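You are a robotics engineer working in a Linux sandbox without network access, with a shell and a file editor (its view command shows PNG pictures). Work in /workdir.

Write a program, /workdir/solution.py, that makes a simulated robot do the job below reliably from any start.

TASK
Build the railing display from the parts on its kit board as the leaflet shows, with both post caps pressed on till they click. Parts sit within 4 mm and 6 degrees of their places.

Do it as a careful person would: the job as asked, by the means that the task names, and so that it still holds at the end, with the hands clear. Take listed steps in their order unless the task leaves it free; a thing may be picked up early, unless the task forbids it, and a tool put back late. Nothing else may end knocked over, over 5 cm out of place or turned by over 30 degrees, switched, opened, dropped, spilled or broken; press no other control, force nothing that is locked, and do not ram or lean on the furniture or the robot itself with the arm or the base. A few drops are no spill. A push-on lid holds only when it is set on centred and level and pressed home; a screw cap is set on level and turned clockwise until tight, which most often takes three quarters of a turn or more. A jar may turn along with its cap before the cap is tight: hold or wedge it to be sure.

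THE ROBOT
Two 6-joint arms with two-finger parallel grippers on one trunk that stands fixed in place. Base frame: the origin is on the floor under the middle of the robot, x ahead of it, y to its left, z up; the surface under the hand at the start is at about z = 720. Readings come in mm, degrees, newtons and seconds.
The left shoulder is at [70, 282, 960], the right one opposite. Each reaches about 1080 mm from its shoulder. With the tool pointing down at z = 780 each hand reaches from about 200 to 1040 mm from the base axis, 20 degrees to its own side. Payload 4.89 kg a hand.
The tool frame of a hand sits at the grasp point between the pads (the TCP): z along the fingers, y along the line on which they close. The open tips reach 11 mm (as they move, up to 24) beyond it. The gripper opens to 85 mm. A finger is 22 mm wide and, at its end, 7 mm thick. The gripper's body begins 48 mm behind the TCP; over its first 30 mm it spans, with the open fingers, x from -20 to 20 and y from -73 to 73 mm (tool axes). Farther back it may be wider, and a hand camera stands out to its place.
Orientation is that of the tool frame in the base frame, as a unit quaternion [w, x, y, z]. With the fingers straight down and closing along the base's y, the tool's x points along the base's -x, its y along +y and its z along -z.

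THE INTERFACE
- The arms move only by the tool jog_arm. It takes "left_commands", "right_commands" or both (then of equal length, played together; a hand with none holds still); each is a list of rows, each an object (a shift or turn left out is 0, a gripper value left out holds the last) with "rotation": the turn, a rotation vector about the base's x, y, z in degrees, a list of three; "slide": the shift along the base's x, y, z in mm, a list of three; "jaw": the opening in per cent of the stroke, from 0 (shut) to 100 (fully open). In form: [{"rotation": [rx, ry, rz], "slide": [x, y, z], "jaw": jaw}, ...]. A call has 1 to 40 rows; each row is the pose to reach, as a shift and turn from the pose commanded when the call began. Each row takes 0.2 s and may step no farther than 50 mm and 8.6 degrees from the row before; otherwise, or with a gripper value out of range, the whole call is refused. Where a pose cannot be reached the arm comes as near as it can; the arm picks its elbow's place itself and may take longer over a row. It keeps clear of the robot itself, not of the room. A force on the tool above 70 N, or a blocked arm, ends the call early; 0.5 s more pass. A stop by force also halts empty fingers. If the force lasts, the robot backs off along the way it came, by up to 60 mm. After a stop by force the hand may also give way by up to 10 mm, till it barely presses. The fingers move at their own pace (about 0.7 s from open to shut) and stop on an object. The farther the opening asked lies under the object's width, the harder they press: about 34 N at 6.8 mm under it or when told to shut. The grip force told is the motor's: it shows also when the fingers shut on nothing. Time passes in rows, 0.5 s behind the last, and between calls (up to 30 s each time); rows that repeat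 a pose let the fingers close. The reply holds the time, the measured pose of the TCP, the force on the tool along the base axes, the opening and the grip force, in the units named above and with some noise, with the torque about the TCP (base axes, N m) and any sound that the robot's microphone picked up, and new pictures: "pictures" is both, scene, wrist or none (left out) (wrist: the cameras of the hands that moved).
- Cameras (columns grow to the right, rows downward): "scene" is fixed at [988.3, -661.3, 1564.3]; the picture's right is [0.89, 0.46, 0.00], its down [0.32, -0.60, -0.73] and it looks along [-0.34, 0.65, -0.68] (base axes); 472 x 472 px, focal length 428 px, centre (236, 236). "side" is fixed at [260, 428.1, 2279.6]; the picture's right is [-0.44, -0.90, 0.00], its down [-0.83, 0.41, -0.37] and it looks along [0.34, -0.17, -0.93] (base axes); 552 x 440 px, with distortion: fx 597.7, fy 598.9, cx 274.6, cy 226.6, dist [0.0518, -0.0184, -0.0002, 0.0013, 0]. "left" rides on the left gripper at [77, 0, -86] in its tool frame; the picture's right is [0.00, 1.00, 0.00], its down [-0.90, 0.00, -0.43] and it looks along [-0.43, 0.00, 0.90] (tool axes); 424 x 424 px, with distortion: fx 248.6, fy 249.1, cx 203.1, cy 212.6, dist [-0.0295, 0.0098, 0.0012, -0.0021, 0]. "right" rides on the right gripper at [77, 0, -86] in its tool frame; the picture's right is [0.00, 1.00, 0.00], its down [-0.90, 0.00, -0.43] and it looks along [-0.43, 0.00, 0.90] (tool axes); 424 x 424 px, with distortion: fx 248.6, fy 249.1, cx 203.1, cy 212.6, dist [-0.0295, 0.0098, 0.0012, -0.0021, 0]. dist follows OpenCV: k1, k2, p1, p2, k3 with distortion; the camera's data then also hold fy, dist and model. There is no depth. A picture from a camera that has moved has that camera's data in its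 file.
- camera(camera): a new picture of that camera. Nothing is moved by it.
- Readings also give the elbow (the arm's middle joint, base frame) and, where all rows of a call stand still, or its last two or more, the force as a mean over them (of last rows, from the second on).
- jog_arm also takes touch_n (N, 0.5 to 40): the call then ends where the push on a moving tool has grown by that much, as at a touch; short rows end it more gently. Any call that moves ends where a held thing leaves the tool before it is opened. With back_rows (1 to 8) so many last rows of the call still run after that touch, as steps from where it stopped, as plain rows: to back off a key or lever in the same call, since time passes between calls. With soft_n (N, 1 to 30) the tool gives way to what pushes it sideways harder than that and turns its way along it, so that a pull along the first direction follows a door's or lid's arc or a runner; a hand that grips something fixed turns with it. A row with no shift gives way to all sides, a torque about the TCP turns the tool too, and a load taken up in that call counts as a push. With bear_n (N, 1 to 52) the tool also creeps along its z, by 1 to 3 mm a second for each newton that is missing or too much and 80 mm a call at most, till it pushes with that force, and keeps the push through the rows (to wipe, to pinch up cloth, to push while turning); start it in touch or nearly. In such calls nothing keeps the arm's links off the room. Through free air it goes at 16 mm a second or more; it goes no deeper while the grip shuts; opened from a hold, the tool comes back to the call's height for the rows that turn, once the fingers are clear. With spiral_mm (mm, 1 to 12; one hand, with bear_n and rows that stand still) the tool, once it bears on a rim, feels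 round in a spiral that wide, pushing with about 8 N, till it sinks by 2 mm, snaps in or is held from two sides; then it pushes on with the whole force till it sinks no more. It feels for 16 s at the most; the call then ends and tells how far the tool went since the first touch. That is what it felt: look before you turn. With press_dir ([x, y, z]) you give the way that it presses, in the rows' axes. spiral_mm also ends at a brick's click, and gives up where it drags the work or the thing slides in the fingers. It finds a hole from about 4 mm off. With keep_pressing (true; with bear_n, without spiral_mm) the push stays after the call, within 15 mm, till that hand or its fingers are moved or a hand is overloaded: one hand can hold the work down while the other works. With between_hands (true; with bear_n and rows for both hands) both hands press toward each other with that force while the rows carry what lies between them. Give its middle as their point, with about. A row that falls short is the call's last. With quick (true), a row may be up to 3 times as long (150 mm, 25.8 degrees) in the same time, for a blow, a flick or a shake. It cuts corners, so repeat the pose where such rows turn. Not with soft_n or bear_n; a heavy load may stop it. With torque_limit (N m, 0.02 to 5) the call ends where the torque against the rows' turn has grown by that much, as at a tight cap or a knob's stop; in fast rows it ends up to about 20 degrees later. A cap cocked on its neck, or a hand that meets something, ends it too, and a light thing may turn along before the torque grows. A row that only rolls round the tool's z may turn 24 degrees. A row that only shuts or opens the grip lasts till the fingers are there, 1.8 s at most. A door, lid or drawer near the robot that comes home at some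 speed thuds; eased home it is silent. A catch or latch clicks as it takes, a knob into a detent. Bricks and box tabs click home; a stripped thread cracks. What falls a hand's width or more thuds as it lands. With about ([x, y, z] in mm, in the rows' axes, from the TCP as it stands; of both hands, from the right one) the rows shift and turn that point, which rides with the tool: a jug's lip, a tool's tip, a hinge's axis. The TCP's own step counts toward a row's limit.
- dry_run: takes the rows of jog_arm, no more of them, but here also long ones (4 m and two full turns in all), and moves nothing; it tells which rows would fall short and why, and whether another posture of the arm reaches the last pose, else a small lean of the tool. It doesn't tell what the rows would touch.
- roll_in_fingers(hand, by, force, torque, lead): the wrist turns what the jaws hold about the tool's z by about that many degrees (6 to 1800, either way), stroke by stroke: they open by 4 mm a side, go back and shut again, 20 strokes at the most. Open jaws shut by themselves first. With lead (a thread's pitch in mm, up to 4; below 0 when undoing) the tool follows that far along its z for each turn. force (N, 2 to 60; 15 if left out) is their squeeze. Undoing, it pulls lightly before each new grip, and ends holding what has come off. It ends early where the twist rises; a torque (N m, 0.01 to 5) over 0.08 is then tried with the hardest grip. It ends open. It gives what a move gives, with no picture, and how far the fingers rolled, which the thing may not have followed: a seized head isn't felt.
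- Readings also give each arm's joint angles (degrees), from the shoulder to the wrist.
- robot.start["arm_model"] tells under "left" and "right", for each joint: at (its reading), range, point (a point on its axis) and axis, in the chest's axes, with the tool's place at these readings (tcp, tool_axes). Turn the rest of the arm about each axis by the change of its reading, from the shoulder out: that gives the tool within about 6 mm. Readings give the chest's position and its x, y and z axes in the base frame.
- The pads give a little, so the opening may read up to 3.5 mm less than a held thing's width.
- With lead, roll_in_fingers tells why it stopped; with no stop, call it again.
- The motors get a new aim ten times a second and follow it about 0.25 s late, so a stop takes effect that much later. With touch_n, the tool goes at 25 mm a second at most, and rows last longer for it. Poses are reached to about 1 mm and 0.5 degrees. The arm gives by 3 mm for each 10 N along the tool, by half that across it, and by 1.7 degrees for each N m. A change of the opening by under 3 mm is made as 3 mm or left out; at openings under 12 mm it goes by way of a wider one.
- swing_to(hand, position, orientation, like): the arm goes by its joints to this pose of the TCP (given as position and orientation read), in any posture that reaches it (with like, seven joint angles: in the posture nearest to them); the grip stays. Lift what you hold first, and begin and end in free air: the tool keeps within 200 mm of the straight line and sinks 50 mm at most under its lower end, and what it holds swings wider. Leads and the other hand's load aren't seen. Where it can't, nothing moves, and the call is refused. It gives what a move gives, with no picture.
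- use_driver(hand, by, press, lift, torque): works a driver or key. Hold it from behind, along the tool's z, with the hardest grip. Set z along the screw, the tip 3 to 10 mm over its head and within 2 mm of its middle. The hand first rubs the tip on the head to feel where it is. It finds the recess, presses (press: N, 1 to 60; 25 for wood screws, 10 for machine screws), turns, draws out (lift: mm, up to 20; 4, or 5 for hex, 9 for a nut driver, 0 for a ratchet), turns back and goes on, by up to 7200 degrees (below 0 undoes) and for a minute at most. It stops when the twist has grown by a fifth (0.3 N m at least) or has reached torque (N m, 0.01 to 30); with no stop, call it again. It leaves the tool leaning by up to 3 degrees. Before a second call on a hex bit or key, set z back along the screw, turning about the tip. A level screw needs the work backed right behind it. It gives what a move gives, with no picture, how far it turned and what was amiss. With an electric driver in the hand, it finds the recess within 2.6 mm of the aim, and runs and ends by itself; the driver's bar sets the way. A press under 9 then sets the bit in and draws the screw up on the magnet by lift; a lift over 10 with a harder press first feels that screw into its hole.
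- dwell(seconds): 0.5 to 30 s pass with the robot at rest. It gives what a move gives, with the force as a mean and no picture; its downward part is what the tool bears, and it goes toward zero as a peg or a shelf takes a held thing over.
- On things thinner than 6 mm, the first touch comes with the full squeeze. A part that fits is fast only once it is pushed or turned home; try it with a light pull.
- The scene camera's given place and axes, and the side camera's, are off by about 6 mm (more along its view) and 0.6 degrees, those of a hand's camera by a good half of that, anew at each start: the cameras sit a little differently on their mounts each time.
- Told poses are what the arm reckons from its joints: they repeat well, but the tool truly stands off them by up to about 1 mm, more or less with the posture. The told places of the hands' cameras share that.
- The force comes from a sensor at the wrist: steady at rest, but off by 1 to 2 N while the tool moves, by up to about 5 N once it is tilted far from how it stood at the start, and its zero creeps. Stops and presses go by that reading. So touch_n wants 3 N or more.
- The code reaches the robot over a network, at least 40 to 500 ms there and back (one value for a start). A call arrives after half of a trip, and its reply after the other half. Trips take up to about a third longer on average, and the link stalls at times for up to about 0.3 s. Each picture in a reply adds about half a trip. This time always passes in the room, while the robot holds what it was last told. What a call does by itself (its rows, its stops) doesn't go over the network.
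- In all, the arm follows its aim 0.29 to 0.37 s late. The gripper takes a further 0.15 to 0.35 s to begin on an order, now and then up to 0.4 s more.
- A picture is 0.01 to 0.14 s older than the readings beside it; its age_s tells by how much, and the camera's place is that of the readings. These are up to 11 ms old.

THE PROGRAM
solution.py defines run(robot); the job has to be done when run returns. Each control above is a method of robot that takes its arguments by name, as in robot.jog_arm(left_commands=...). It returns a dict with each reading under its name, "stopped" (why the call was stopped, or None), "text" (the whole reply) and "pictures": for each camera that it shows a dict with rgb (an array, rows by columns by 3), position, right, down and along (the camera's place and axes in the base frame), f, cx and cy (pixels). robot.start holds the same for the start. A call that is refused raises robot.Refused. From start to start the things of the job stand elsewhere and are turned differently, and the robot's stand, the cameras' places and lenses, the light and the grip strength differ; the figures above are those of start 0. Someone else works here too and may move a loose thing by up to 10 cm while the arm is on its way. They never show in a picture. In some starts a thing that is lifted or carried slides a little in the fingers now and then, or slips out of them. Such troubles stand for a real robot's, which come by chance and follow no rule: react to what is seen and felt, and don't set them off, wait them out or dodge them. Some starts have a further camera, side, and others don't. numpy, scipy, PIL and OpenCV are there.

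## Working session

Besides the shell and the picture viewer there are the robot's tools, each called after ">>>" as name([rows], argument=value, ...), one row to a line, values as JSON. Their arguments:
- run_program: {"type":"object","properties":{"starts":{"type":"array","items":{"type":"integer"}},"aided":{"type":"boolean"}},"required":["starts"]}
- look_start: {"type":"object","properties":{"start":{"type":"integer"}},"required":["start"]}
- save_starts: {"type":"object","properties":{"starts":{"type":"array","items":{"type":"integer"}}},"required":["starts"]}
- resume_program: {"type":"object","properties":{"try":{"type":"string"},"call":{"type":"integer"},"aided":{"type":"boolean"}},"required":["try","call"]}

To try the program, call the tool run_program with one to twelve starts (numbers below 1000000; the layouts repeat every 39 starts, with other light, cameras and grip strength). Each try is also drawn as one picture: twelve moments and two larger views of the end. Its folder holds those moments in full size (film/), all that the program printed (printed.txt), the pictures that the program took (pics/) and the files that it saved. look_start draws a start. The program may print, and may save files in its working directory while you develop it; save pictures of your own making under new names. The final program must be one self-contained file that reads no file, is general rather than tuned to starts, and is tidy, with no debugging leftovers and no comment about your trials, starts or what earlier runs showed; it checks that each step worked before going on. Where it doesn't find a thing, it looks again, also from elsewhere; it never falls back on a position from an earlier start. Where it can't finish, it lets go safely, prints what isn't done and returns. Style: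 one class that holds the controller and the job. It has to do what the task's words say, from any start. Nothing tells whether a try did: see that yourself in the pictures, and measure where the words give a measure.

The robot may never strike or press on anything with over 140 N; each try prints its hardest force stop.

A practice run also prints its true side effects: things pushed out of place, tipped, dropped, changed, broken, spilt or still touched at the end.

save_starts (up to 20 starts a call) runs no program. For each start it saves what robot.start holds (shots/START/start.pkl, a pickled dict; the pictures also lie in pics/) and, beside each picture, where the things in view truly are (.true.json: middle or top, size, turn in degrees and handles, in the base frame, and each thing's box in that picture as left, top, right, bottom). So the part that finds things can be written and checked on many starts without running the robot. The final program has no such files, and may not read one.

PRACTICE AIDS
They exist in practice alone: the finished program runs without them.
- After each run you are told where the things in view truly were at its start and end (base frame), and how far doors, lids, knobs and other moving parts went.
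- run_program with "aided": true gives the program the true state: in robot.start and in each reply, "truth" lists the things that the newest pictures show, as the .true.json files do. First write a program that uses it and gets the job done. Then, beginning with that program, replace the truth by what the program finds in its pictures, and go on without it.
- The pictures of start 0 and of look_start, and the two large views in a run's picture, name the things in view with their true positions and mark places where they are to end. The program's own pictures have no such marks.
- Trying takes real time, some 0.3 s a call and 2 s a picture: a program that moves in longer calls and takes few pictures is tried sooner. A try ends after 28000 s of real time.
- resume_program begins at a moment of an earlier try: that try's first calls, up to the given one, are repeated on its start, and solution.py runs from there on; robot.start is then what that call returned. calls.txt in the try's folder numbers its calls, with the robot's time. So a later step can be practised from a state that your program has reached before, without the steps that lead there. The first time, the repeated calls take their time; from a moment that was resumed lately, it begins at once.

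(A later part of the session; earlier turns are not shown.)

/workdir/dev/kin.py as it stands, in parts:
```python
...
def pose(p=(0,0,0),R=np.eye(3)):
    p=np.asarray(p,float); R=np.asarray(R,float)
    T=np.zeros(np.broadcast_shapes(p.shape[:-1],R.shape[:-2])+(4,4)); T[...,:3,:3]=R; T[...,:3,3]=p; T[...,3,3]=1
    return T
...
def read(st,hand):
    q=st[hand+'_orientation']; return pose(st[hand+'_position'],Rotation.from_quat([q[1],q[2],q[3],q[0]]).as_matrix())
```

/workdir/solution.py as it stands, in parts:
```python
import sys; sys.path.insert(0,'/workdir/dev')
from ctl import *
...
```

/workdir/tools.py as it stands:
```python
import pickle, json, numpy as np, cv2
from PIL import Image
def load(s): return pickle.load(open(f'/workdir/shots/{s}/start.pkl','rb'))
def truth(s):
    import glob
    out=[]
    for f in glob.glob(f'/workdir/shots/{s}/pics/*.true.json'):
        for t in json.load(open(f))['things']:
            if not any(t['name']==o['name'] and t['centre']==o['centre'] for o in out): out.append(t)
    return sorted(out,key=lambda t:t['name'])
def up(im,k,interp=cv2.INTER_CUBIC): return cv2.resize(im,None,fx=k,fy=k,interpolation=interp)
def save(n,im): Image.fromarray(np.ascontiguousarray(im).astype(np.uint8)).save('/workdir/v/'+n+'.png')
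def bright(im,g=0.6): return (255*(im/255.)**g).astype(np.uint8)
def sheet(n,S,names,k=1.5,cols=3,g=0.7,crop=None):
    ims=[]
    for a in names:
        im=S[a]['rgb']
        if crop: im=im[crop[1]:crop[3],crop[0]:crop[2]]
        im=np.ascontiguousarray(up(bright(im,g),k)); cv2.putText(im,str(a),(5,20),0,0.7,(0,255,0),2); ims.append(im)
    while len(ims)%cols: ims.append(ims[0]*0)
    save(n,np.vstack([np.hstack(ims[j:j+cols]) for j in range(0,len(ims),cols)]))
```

View /workdir/v/x1.png

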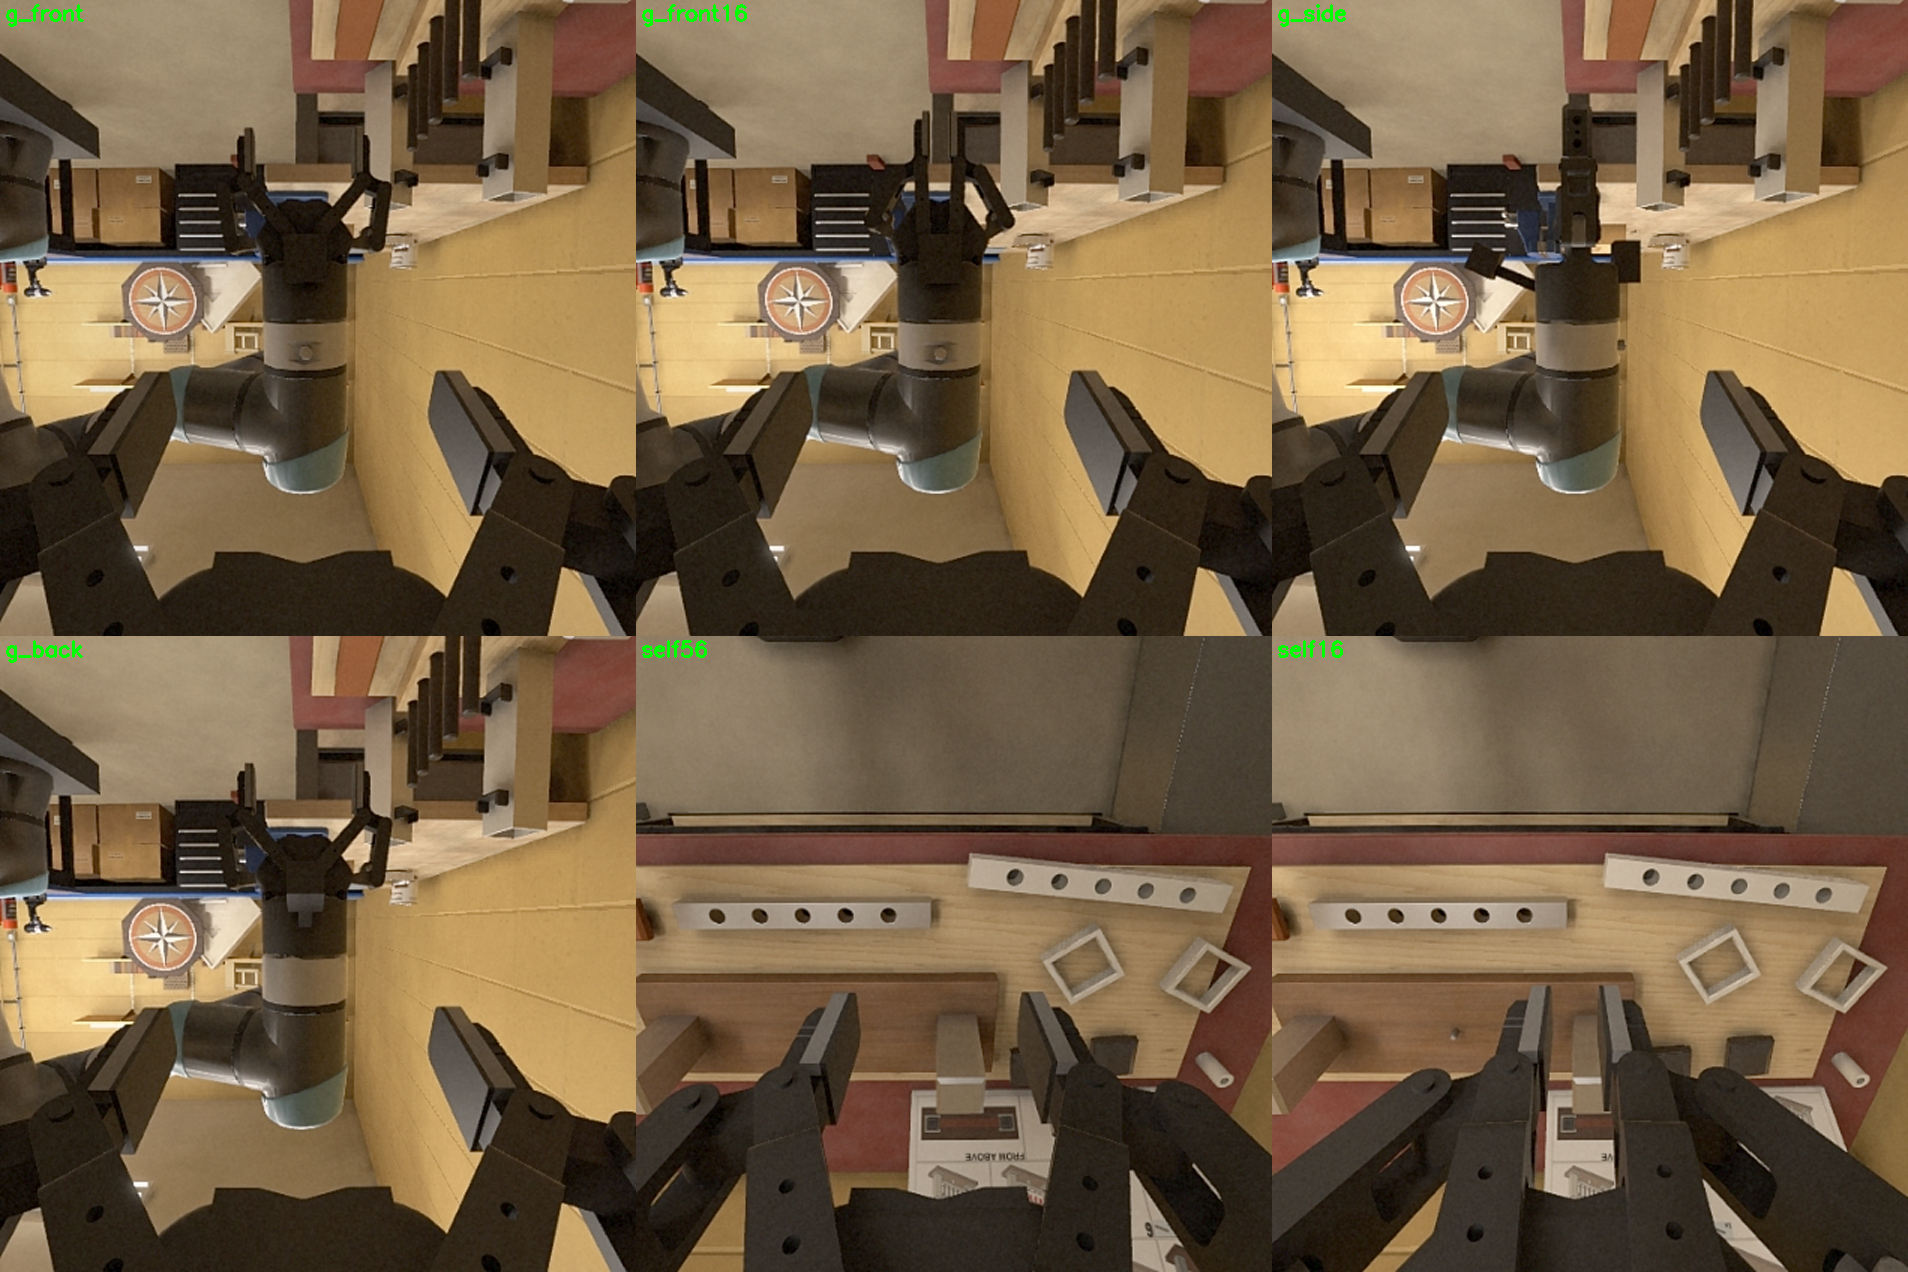

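View /workdir/v/x2.png

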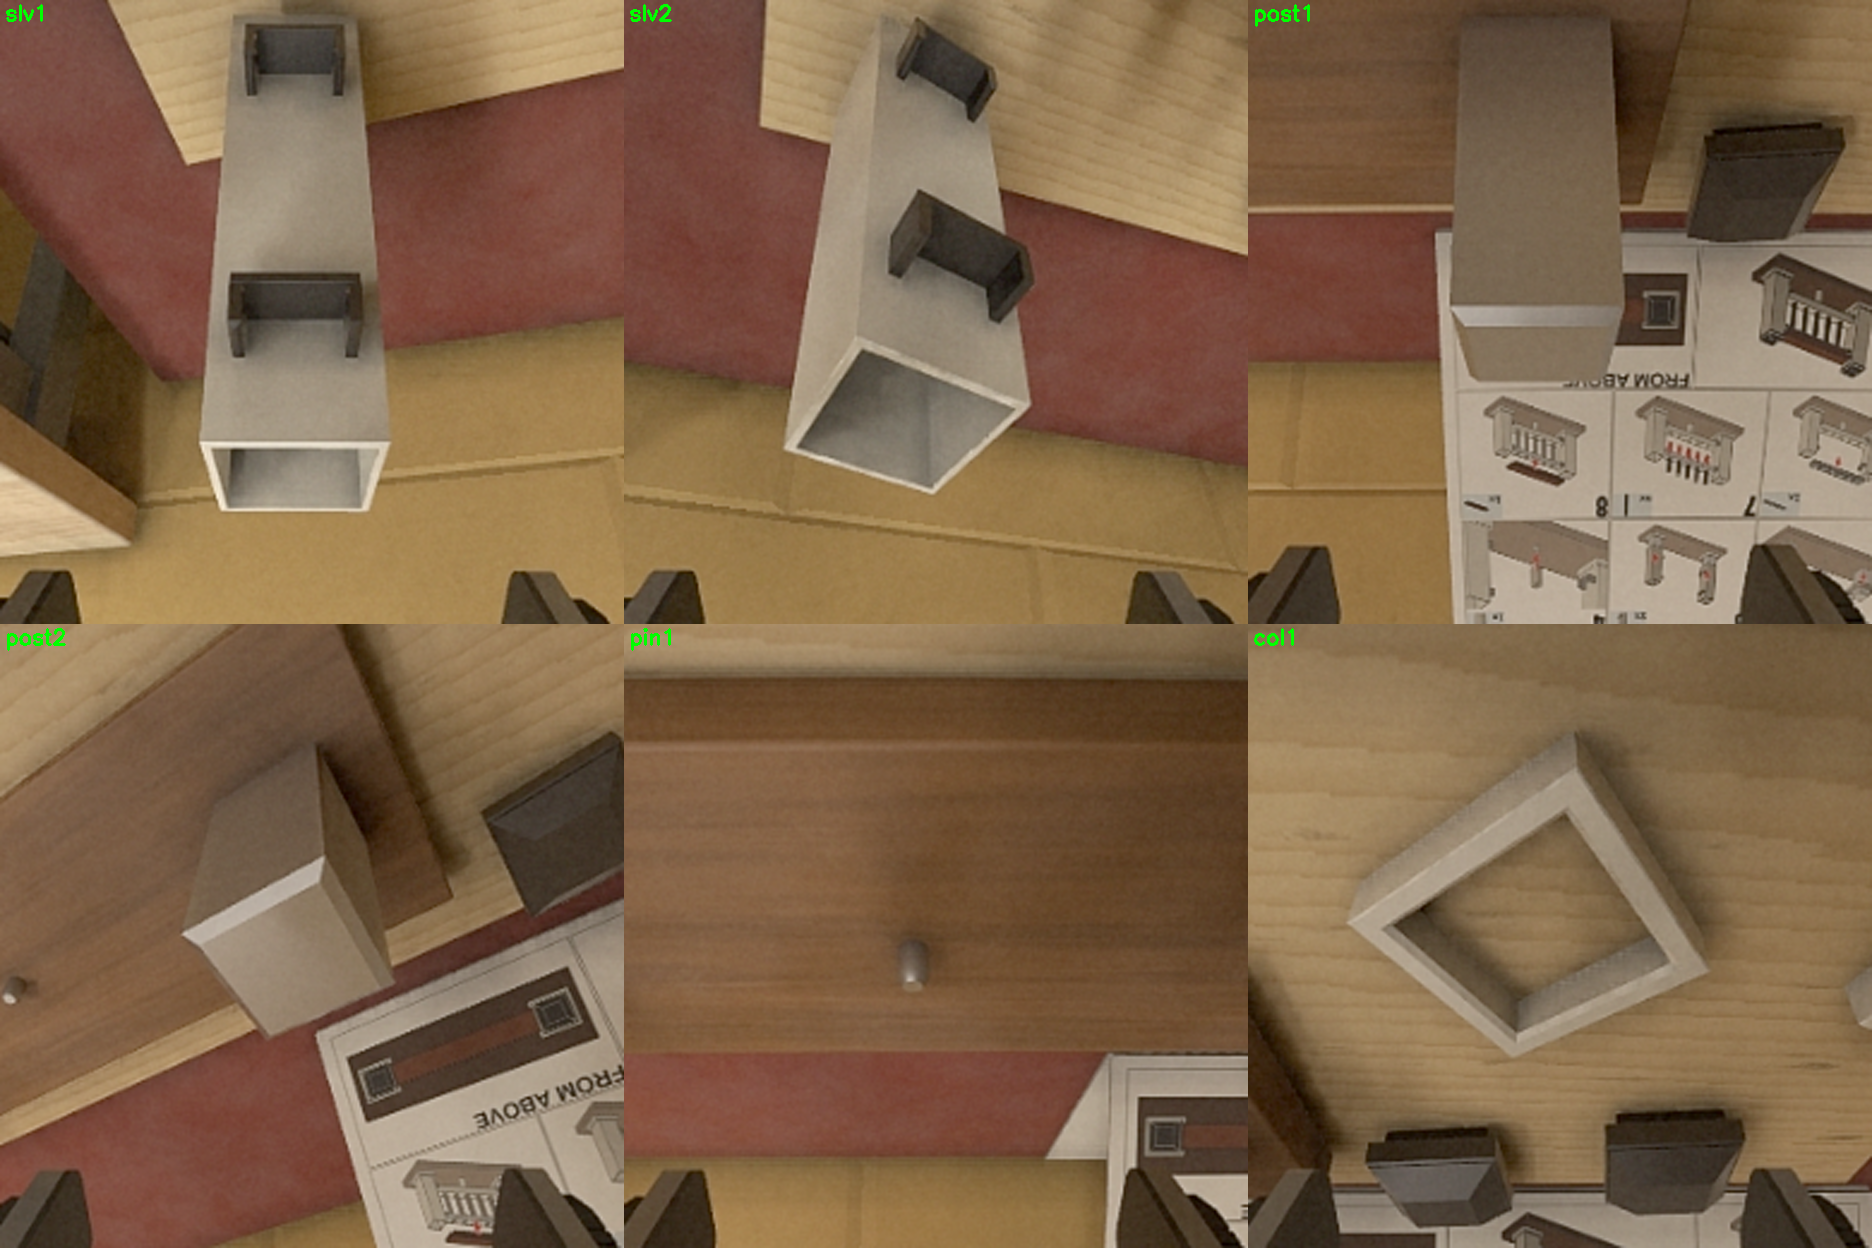

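View /workdir/v/x3.png

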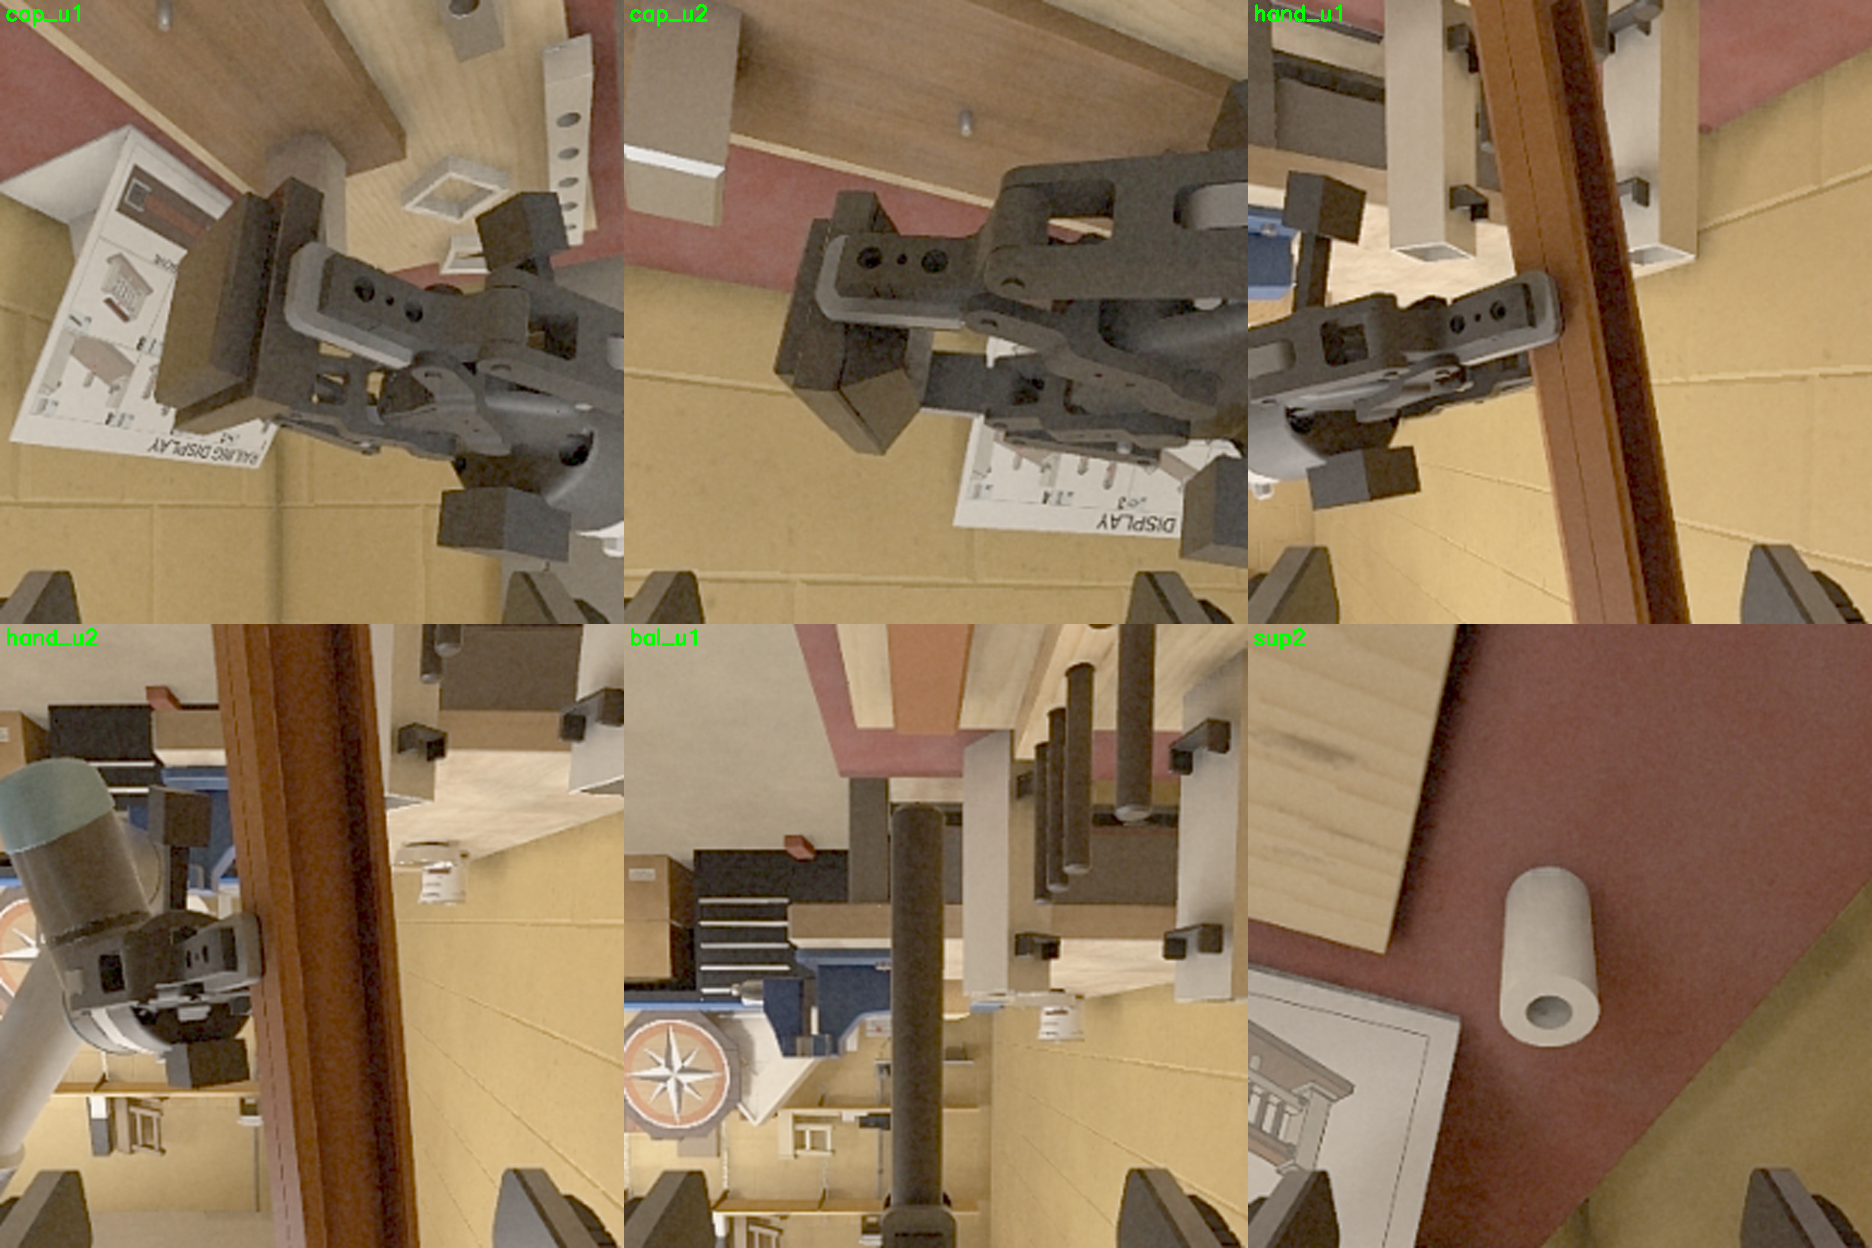

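```bash
cd /workdir && cat > dev/meas.py <<'EOF'
import sys; sys.path[:0]=['/workdir','/workdir/dev']
from tools import *; from kin import *
from scipy.spatial import ConvexHull
from scipy.optimize import least_squares
np.set_printoptions(precision=2,suppress=True,linewidth=170)
def camT(p):
    R=np.array([p['right'],p['down'],p['along']]).T; u,_,v=np.linalg.svd(R); return pose(p['position'],u@v)
def dT(v): return pose(v[:3],Rotation.from_rotvec(v[3:],degrees=True).as_matrix())
def ap(T,P): return P@T[:3,:3].T+T[:3,3]
def proj(p,C,P):
    Q=(P-C[:3,3])@C[:3,:3]; z=np.maximum(Q[:,2],5); x,y=Q[:,0]/z,Q[:,1]/z; r=np.minimum(x*x+y*y,2.5)
    k1,k2,p1,p2,k3=p.get('dist',np.zeros(5)); f=1+r*(k1+r*(k2+r*k3))
    return np.stack([p['f']*(x*f+2*p1*x*y+p2*(r+2*x*x))+p['cx'],p.get('fy',p['f'])*(y*f+p1*(r+2*y*y)+2*p2*x*y)+p['cy']],1)
class M:
    def __init__(s): s.P=[];s.D=[];s.V=[];s.cyl=[]
    def seg(s,a,b,n=10):
        a=np.array(a,float);b=np.array(b,float)
        for f in (np.arange(n)+1)/(n+1): s.P.append(a+(b-a)*f); s.D.append((b-a)/np.linalg.norm(b-a))
    def loft(s,lv,c=(0,0),solid=True,n=10,skip=()):
        L=[np.array([[c[0]+i*hx,c[1]+j*hy,z] for i,j in((1,1),(-1,1),(-1,-1),(1,-1))]) for hx,hy,z in lv]
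        for k,l in enumerate(L):
            for i in range(4):
                if k not in skip: s.seg(l[i],l[(i+1)%4],n)
                if k and abs(l[0,2]-L[k-1][0,2])>0.01: s.seg(l[i],L[k-1][i],n if abs(l[0,2]-L[k-1][0,2])>30 else 3)
            if k and solid and abs(l[0,2]-L[k-1][0,2])>0.01: s.V.append(np.vstack([l,L[k-1]]))
    def box(s,lo,hi): s.V.append(np.array([[x,y,z] for x in(lo[0],hi[0]) for y in(lo[1],hi[1]) for z in(lo[2],hi[2])],float))
    def circ(s,c,r,n=20):
        for a in np.arange(n)*2*np.pi/n: s.P.append(np.array(c)+r*np.array([np.cos(a),np.sin(a),0])); s.D.append([-np.sin(a),np.cos(a),0])
    def rod(s,c,r,z0,z1):
        s.cyl.append((c,r,z0,z1)); s.V.append(np.array([[c[0]+r*np.cos(a),c[1]+r*np.sin(a),z] for a in np.arange(16)*np.pi/8 for z in(z0,z1)]))
    def tube(s,o,i,z0,z1):
        s.loft([(o,o,z0),(o,o,z1)],solid=False); s.loft([(i,i,z0),(i,i,z1)],solid=False)
        s.box((-o,-o,z0),(o,-i,z1));s.box((-o,i,z0),(o,o,z1));s.box((-o,-o,z0),(-i,o,z1));s.box((i,-o,z0),(o,o,z1))
    def edges(s,eye):
        P=list(s.P);D=list(s.D)
        for c,r,z0,z1 in s.cyl:
            d=eye[:2]-c; L=np.linalg.norm(d); d/=L; q=np.array([-d[1],d[0]]); k=min(r/L,1)
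            for sg in(1,-1):
                for f in np.linspace(.1,.9,10): P.append([*(c+r*(k*d+sg*np.sqrt(1-k*k)*q)),z0+f*(z1-z0)]); D.append([0,0,1])
        return np.array(P,float),np.array(D,float)
def hidden(P,eye,Vs):
    h=np.zeros(len(P),bool)
    for V in Vs:
        E=ConvexHull(V).equations; a=P@E[:,:3].T+E[:,3]+0.3; b=(eye-P)@E[:,:3].T
        t=-a/np.where(np.abs(b)<1e-9,1e-9,b)
        h|=np.maximum(np.where(b<0,t,0).max(1),0)<np.minimum(np.where(b>=0,t,1).min(1),1)
    return h
def feat(p):
    if 'F' not in p:
        im=255*(p['rgb'].astype(np.float32)/255)**0.8
        p['F']=cv2.GaussianBlur(im@np.array([[.33,.34,.33],[.8,0,-.8],[.5,-1,.5]],np.float32).T,(0,0),0.6)
    return p['F']
def match(p,uv,n,R):
    o=np.arange(-2*R-2,2*R+3)*.5; t=np.stack([-n[:,1],n[:,0]],1); pr=0
    for k in(-1.5,0,1.5):
        g=(uv[:,None]+n[:,None]*o[None,:,None]+k*t[:,None]).astype(np.float32); pr=pr+cv2.remap(feat(p),g[...,0],g[...,1],cv2.INTER_CUBIC)/3
    g=np.linalg.norm(pr[:,2:]-pr[:,:-2],axis=2); o=o[2:-2]; c=g[:,1:-1]
    sc=np.where((c>=g[:,:-2])&(c>g[:,2:])&(c>2.5),np.sqrt(c)*np.exp(-.5*(o/(R*.6))**2),0); j=sc.argmax(1); i=np.arange(len(j))
    a,b,cc=g[i,j],g[i,j+1],g[i,j+2]
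    return o[j]+.25*(a-cc)/np.minimum(a-2*b+cc,-1e-6),sc[i,j]>0,b
def fit(build,x0,free,S,names,ranges=(8,5,3,2,2),draw=None,maxrow=243):
    x=dict(x0); keys=list(free)
    def vec(x): return np.concatenate([np.atleast_1d(x[k]) for k in keys]).astype(float)
    def unv(v):
        y=dict(x);i=0
        for k in keys:
            n=np.size(x0[k]); y[k]=v[i:i+n] if n>1 else v[i]; i+=n
        return y
    def geo(y,p,objs):
        C=camT(p)@dT(y['cam_'+p['hand']]); Ps=[];Ds=[]
        for m,T in objs:
            if callable(T): T=T(p)
            P,D=m.edges(ap(np.linalg.inv(T),C[:3,3])); Ps.append(ap(T,P)); Ds.append(D@T[:3,:3].T)
        return C,np.vstack(Ps),np.vstack(Ds)
    for R in ranges:
        obs=[]; objs=build(x)
        for nm in names:
            p=S[nm]; C,P,D=geo(x,p,objs); uv=proj(p,C,P); t=proj(p,C,P+D*.5)-uv; t/=np.linalg.norm(t,axis=1)[:,None]+1e-9; n=np.stack([-t[:,1],t[:,0]],1)
            ok=(uv>5).all(1)&(uv[:,0]<418)&((uv[:,1]<maxrow)|((np.abs(uv[:,0]-203)<70)&(uv[:,1]<355)&(p['w'][p['hand']]>80)))&(((P-C[:3,3])@C[:3,2])>20)
            ok&=~hidden(P,C[:3,3],[ap(T(p) if callable(T) else T,V) for m,T in objs for V in m.V])
            i=np.where(ok)[0]
            if len(i)==0: continue
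            d,f,g=match(p,uv[i],n[i],R); obs.append((nm,p,i[f],n[i[f]],(uv[i]+n[i]*d[:,None])[f],uv[i],f,np.minimum(g[f]/10,1)))
        def res(v):
            y=unv(v); objs=build(y); r=[]
            for nm,p,i,n,m,_,_,w in obs:
                C,P,D=geo(y,p,objs); r.append(((proj(p,C,P[i])-m)*n).sum(1)*w)
            return np.concatenate(r+[(v-vec(x0))*.02])
        o=least_squares(res,vec(x),loss='cauchy',f_scale=R/6,max_nfev=8); x=unv(o.x)
    print('median res',np.median(np.abs(o.fun)).round(3),len(o.fun),{k:np.round(x[k],2).tolist() for k in keys})
    if draw:
        ims=[]
        for nm,p,i,n,m,uv,f,w in obs[:6]:
            im=np.ascontiguousarray(up(bright(p['rgb']),3))
            for a,ff in zip(uv,f): cv2.circle(im,tuple(np.round((a+.5)*3-.5).astype(int)),1,(0,255,0) if ff else (255,0,0),-1)
            c=np.clip(np.median(uv,0)*3,310,960).astype(int); ims.append(im[c[1]-300:c[1]+300,c[0]-300:c[0]+300])
        while len(ims)%3: ims.append(ims[0]*0)
        save(draw,np.vstack([np.hstack(ims[j:j+3]) for j in range(0,len(ims),3)]))
    return x
def flat(v): return pose([v[0],v[1],v[3] if len(v)>3 else 731],rot('z',v[2]))
EOF
cat > dev/m1.py <<'EOF'
from meas import *
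S=pickle.load(open('/workdir/runs/005_start0/shots.pkl','rb'))
def build(x):
    b=M(); b.loft([(220,70,0),(220,70,x['bh'])],n=16)
    for sg in(1,-1): b.loft([(x['pw'],x['pw'],x['bh']),(x['pw'],x['pw'],138-x['pc']),(x['pt'],x['pt'],138)],c=(sg*x['ps'],0))
    b.circ((0,0,x['pinh']),x['pint'],10); b.rod(np.zeros(2),x['pinr'],x['bh'],x['pinh']-5)
    c=M(); c.tube(37,x['ci'],0,18)
    g=M(); g.loft([(140.5,15,0),(140.5,15,22)],n=14)
    r=M(); r.loft([(140.5,15,0),(140.5,15,30)],n=14)
    for i in range(-2,3): g.circ((i*x['pitch'],0,22),x['gr']); r.circ((i*x['pitch'],0,30),x['rr'])
    k=M(); k.loft([(x['k0'],x['k0'],0),(x['k1'],x['k1'],x['kz1']),(x['k1'],x['k1'],x['kz2']),(30,30,x['kz2']),(30,30,x['kz3']),(x['k4'],x['k4'],34)])
    s=M(); s.rod(np.zeros(2),12,0,45); s.circ((0,0,45),12); s.circ((0,0,0),12); s.circ((0,0,45),x['si'])
    return [(b,flat(x['B'])),(c,flat(x['C'])),(c,flat(x['C2'])),(g,flat(x['G'])),(r,flat(x['R'])),(k,flat(x['K'])),(k,flat(x['K2'])),(s,flat([*x['S'],0,720]))]
x=dict(cam_left=np.zeros(6),B=[813,183,90],C=[731,506,125],C2=[747,663,-27],G=[663,183,90],R=[628,504,-96],K=[868,568,5],K2=[884,460,5],S=[897,724],bh=18,pw=24,pc=5,pt=20,ps=170,pinh=36,pint=2.5,pinr=4.5,ci=29.5,pitch=47,gr=10,rr=10,k0=20,k1=24,kz1=6,kz2=14,kz3=24,k4=18,si=6)
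names=['post1','post2','pin1','guide1','cap2','col1','post3','pin2','base1','base2','base3','guide2','bot1','bot2','col2','sup1','sup2']
x=fit(build,x,['cam_left','B','C','C2','G','R','K','K2','S'],S,names,(10,6,4))
x=fit(build,x,list(x),S,names,(4,3,2,2),draw='m1')
pickle.dump(x,open('/workdir/dev/x1.pkl','wb'))
EOF
cd dev && time python3 m1.py
```

```text
median res 0.526 6459 {'cam_left': [-0.14, 4.0, -3.11, 0.06, 0.46, 0.21], 'B': [812.65, 182.43, 90.0], 'C': [730.43, 505.4, 125.22], 'C2': [746.47, 662.69, -26.42], 'G': [662.22, 183.06, 89.95], 'R': [627.26, 503.9, -95.57], 'K': [866.22, 566.54, 4.84], 'K2': [882.06, 458.75, 4.75], 'S': [896.35, 723.4]}
median res 0.199 6419 {'cam_left': [0.07, 4.39, -2.62, 0.16, 0.38, 0.2], 'B': [812.44, 182.23, 89.95], 'C': [730.56, 505.16, 125.16], 'C2': [746.6, 662.35, -26.21], 'G': [662.26, 182.51, 89.95], 'R': [627.63, 503.5, -95.64], 'K': [867.94, 567.61, 5.02], 'K2': [883.74, 459.34, 5.24], 'S': [896.55, 723.46], 'bh': 26.11, 'pw': 24.33, 'pc': 4.22, 'pt': 20.35, 'ps': 170.07, 'pinh': 38.81, 'pint': 2.27, 'pinr': 4.82, 'ci': 29.73, 'pitch': 46.98, 'gr': 8.57, 'rr': 8.57, 'k0': 22.98, 'k1': 24.39, 'kz1': 1.32, 'kz2': 9.74, 'kz3': 20.49, 'k4': 16.08, 'si': 5.52}
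real	1m0.258s
user	1m3.946s
sys	0m0.291s
```

View /workdir/v/m1.png

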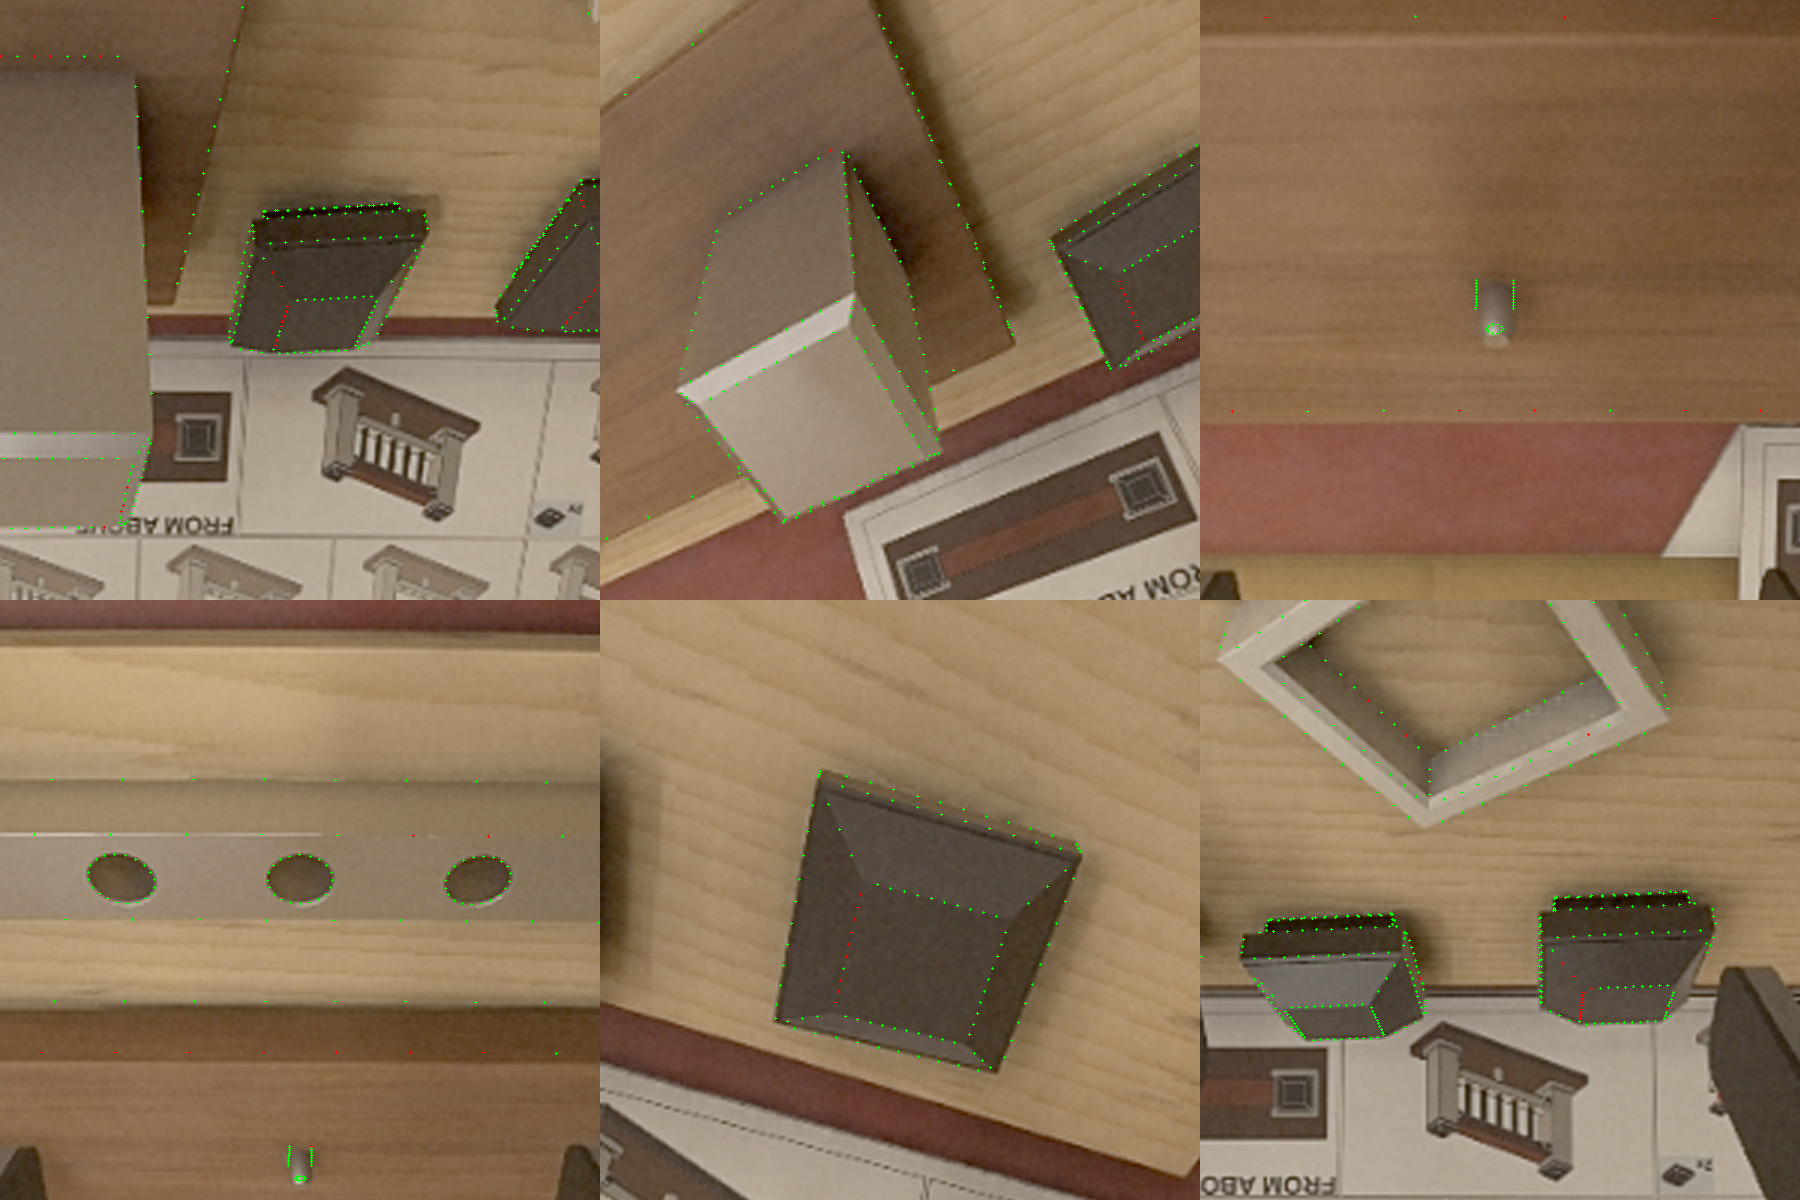

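```bash
cd /workdir/dev && cat > m2.py <<'EOF'
from meas import *
S=pickle.load(open('/workdir/runs/005_start0/shots.pkl','rb'))
x1=pickle.load(open('x1.pkl','rb'))
def build(x):
    b=M(); b.loft([(220,70,0),(220,70,x['bh'])],n=16)
    for sg in(1,-1): b.loft([(x['pw'],x['pw'],x['bh']),(x['pw'],x['pw'],138-x['pc']),(x['pt'],x['pt'],138)],c=(sg*x['ps'],0))
    b.circ((0,0,x['pinh']),x['pint'],10); b.rod(np.zeros(2),x['pinr'],x['bh'],x['pinh']-5)
    d=M(); d.loft([(500,155,-11),(500,155,0)],c=(0,45),n=30)
    return [(b,flat(x['B'])),(d,flat(x['D']))]
x=dict(x1); x.update(bh=28,pinh=43,pint=3,D=[813,183,90])
x=fit(build,x,['cam_left','B','D','bh','pw','pc','pt','ps','pinh','pint','pinr'],S,['post1','post2','pin1','guide1','cap2','col1','post3','pin2','base1','base2','base3'],(4,3,2,2))
def build(x):
    s=M(); s.tube(28,x['si'],0,220)
    for z in (x['z1'],x['z2']):
        w,t,h=x['bw'],x['bt'],x['bhh']
        for lo,hi in (((28,-w,z),(46,w,z+x['bf'])),((28,-w,z),(46,-w+t,z+h)),((28,w-t,z),(46,w,z+h))): s.box(lo,hi)
        prof=[(-w,z),(w,z),(w,z+h),(w-t,z+h),(w-t,z+x['bf']),(-w+t,z+x['bf']),(-w+t,z+h),(-w,z+h)]
        for i,(y,zz) in enumerate(prof):
            y2,z2=prof[(i+1)%8]; s.seg((28,y,zz),(46,y,zz),4)
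            for xx in(28,46): s.seg((xx,y,zz),(xx,y2,z2),4)
    h=M(); h.loft([(140.5,x['hw'],0),(140.5,x['hw'],x['hz']),(140.5,24,x['hz']),(140.5,24,26)],n=14)
    r=M(); r.loft([(x['rw'],x['rl'],0),(x['rw'],x['rl'],30)])
    o=[(s,flat(x['S'])),(s,flat([*x['S2'],720])),(h,flat(x['H'])),(r,flat([*x['RK'],0]))]
    b=M(); b.rod(np.zeros(2),8,30,145); b.circ((0,0,146),x['btop'])
    return o+[(b,flat([x['BL'][0],x['BL'][1]+47*i,0])) for i in range(-2,3)]
S0=pickle.load(open('/workdir/runs/003_start0/shots.pkl','rb'))
for i in range(13,18): S['o%d'%i]=dict(S0[i],hand='right',w=dict(right=85))
x=dict(cam_right=np.zeros(6),S=[879+8.7,-242-2.2,166],S2=[748-5.5,-362-7,52],H=[668,-137,90],RK=[758,-187],BL=[758,-187],si=25,z1=41,z2=165,bw=20,bt=4,bf=4,bhh=22,hw=20,hz=16,rw=17,rl=118,btop=7)
names=['slv1','slv2','bal1','bal2','o16','o14','o13','o15','o17']
x=fit(build,x,['cam_right','S','S2','H','RK','BL'],S,names,(10,6,4))
x=fit(build,x,list(x),S,names,(6,4,3,2,2),draw='m1')
pickle.dump(x,open('x2.pkl','wb'))
EOF
time python3 m2.py
```

```text
median res 0.157 2048 {'cam_left': [0.16, 4.1, -3.06, 0.13, 0.37, 0.16], 'B': [812.15, 182.23, 89.95], 'D': [811.75, 182.0, 89.97], 'bh': 27.1, 'pw': 24.31, 'pc': 4.23, 'pt': 20.36, 'ps': 170.17, 'pinh': 41.79, 'pint': 2.8, 'pinr': 4.93}
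median res 0.407 4313 {'cam_right': [0.95, -0.19, 1.39, 0.39, 0.14, 0.19], 'S': [887.61, -244.22, 165.47], 'S2': [742.67, -369.61, 52.23], 'H': [666.56, -138.69, 90.06], 'RK': [754.33, -184.23], 'BL': [757.32, -187.12]}
median res 0.252 4320 {'cam_right': [0.22, -0.05, 1.14, 0.44, 0.18, 0.2], 'S': [887.5, -244.78, 165.51], 'S2': [742.43, -370.06, 52.3], 'H': [667.27, -139.12, 90.01], 'RK': [754.39, -187.73], 'BL': [757.02, -187.6], 'si': 25.0, 'z1': 40.67, 'z2': 171.47, 'bw': 19.7, 'bt': 3.9, 'bf': 3.3, 'bhh': 18.07, 'hw': 23.57, 'hz': 1.84, 'rw': 17.3, 'rl': 115.0, 'btop': 7.57}
real	0m36.172s
user	0m43.034s
sys	0m0.229s
```

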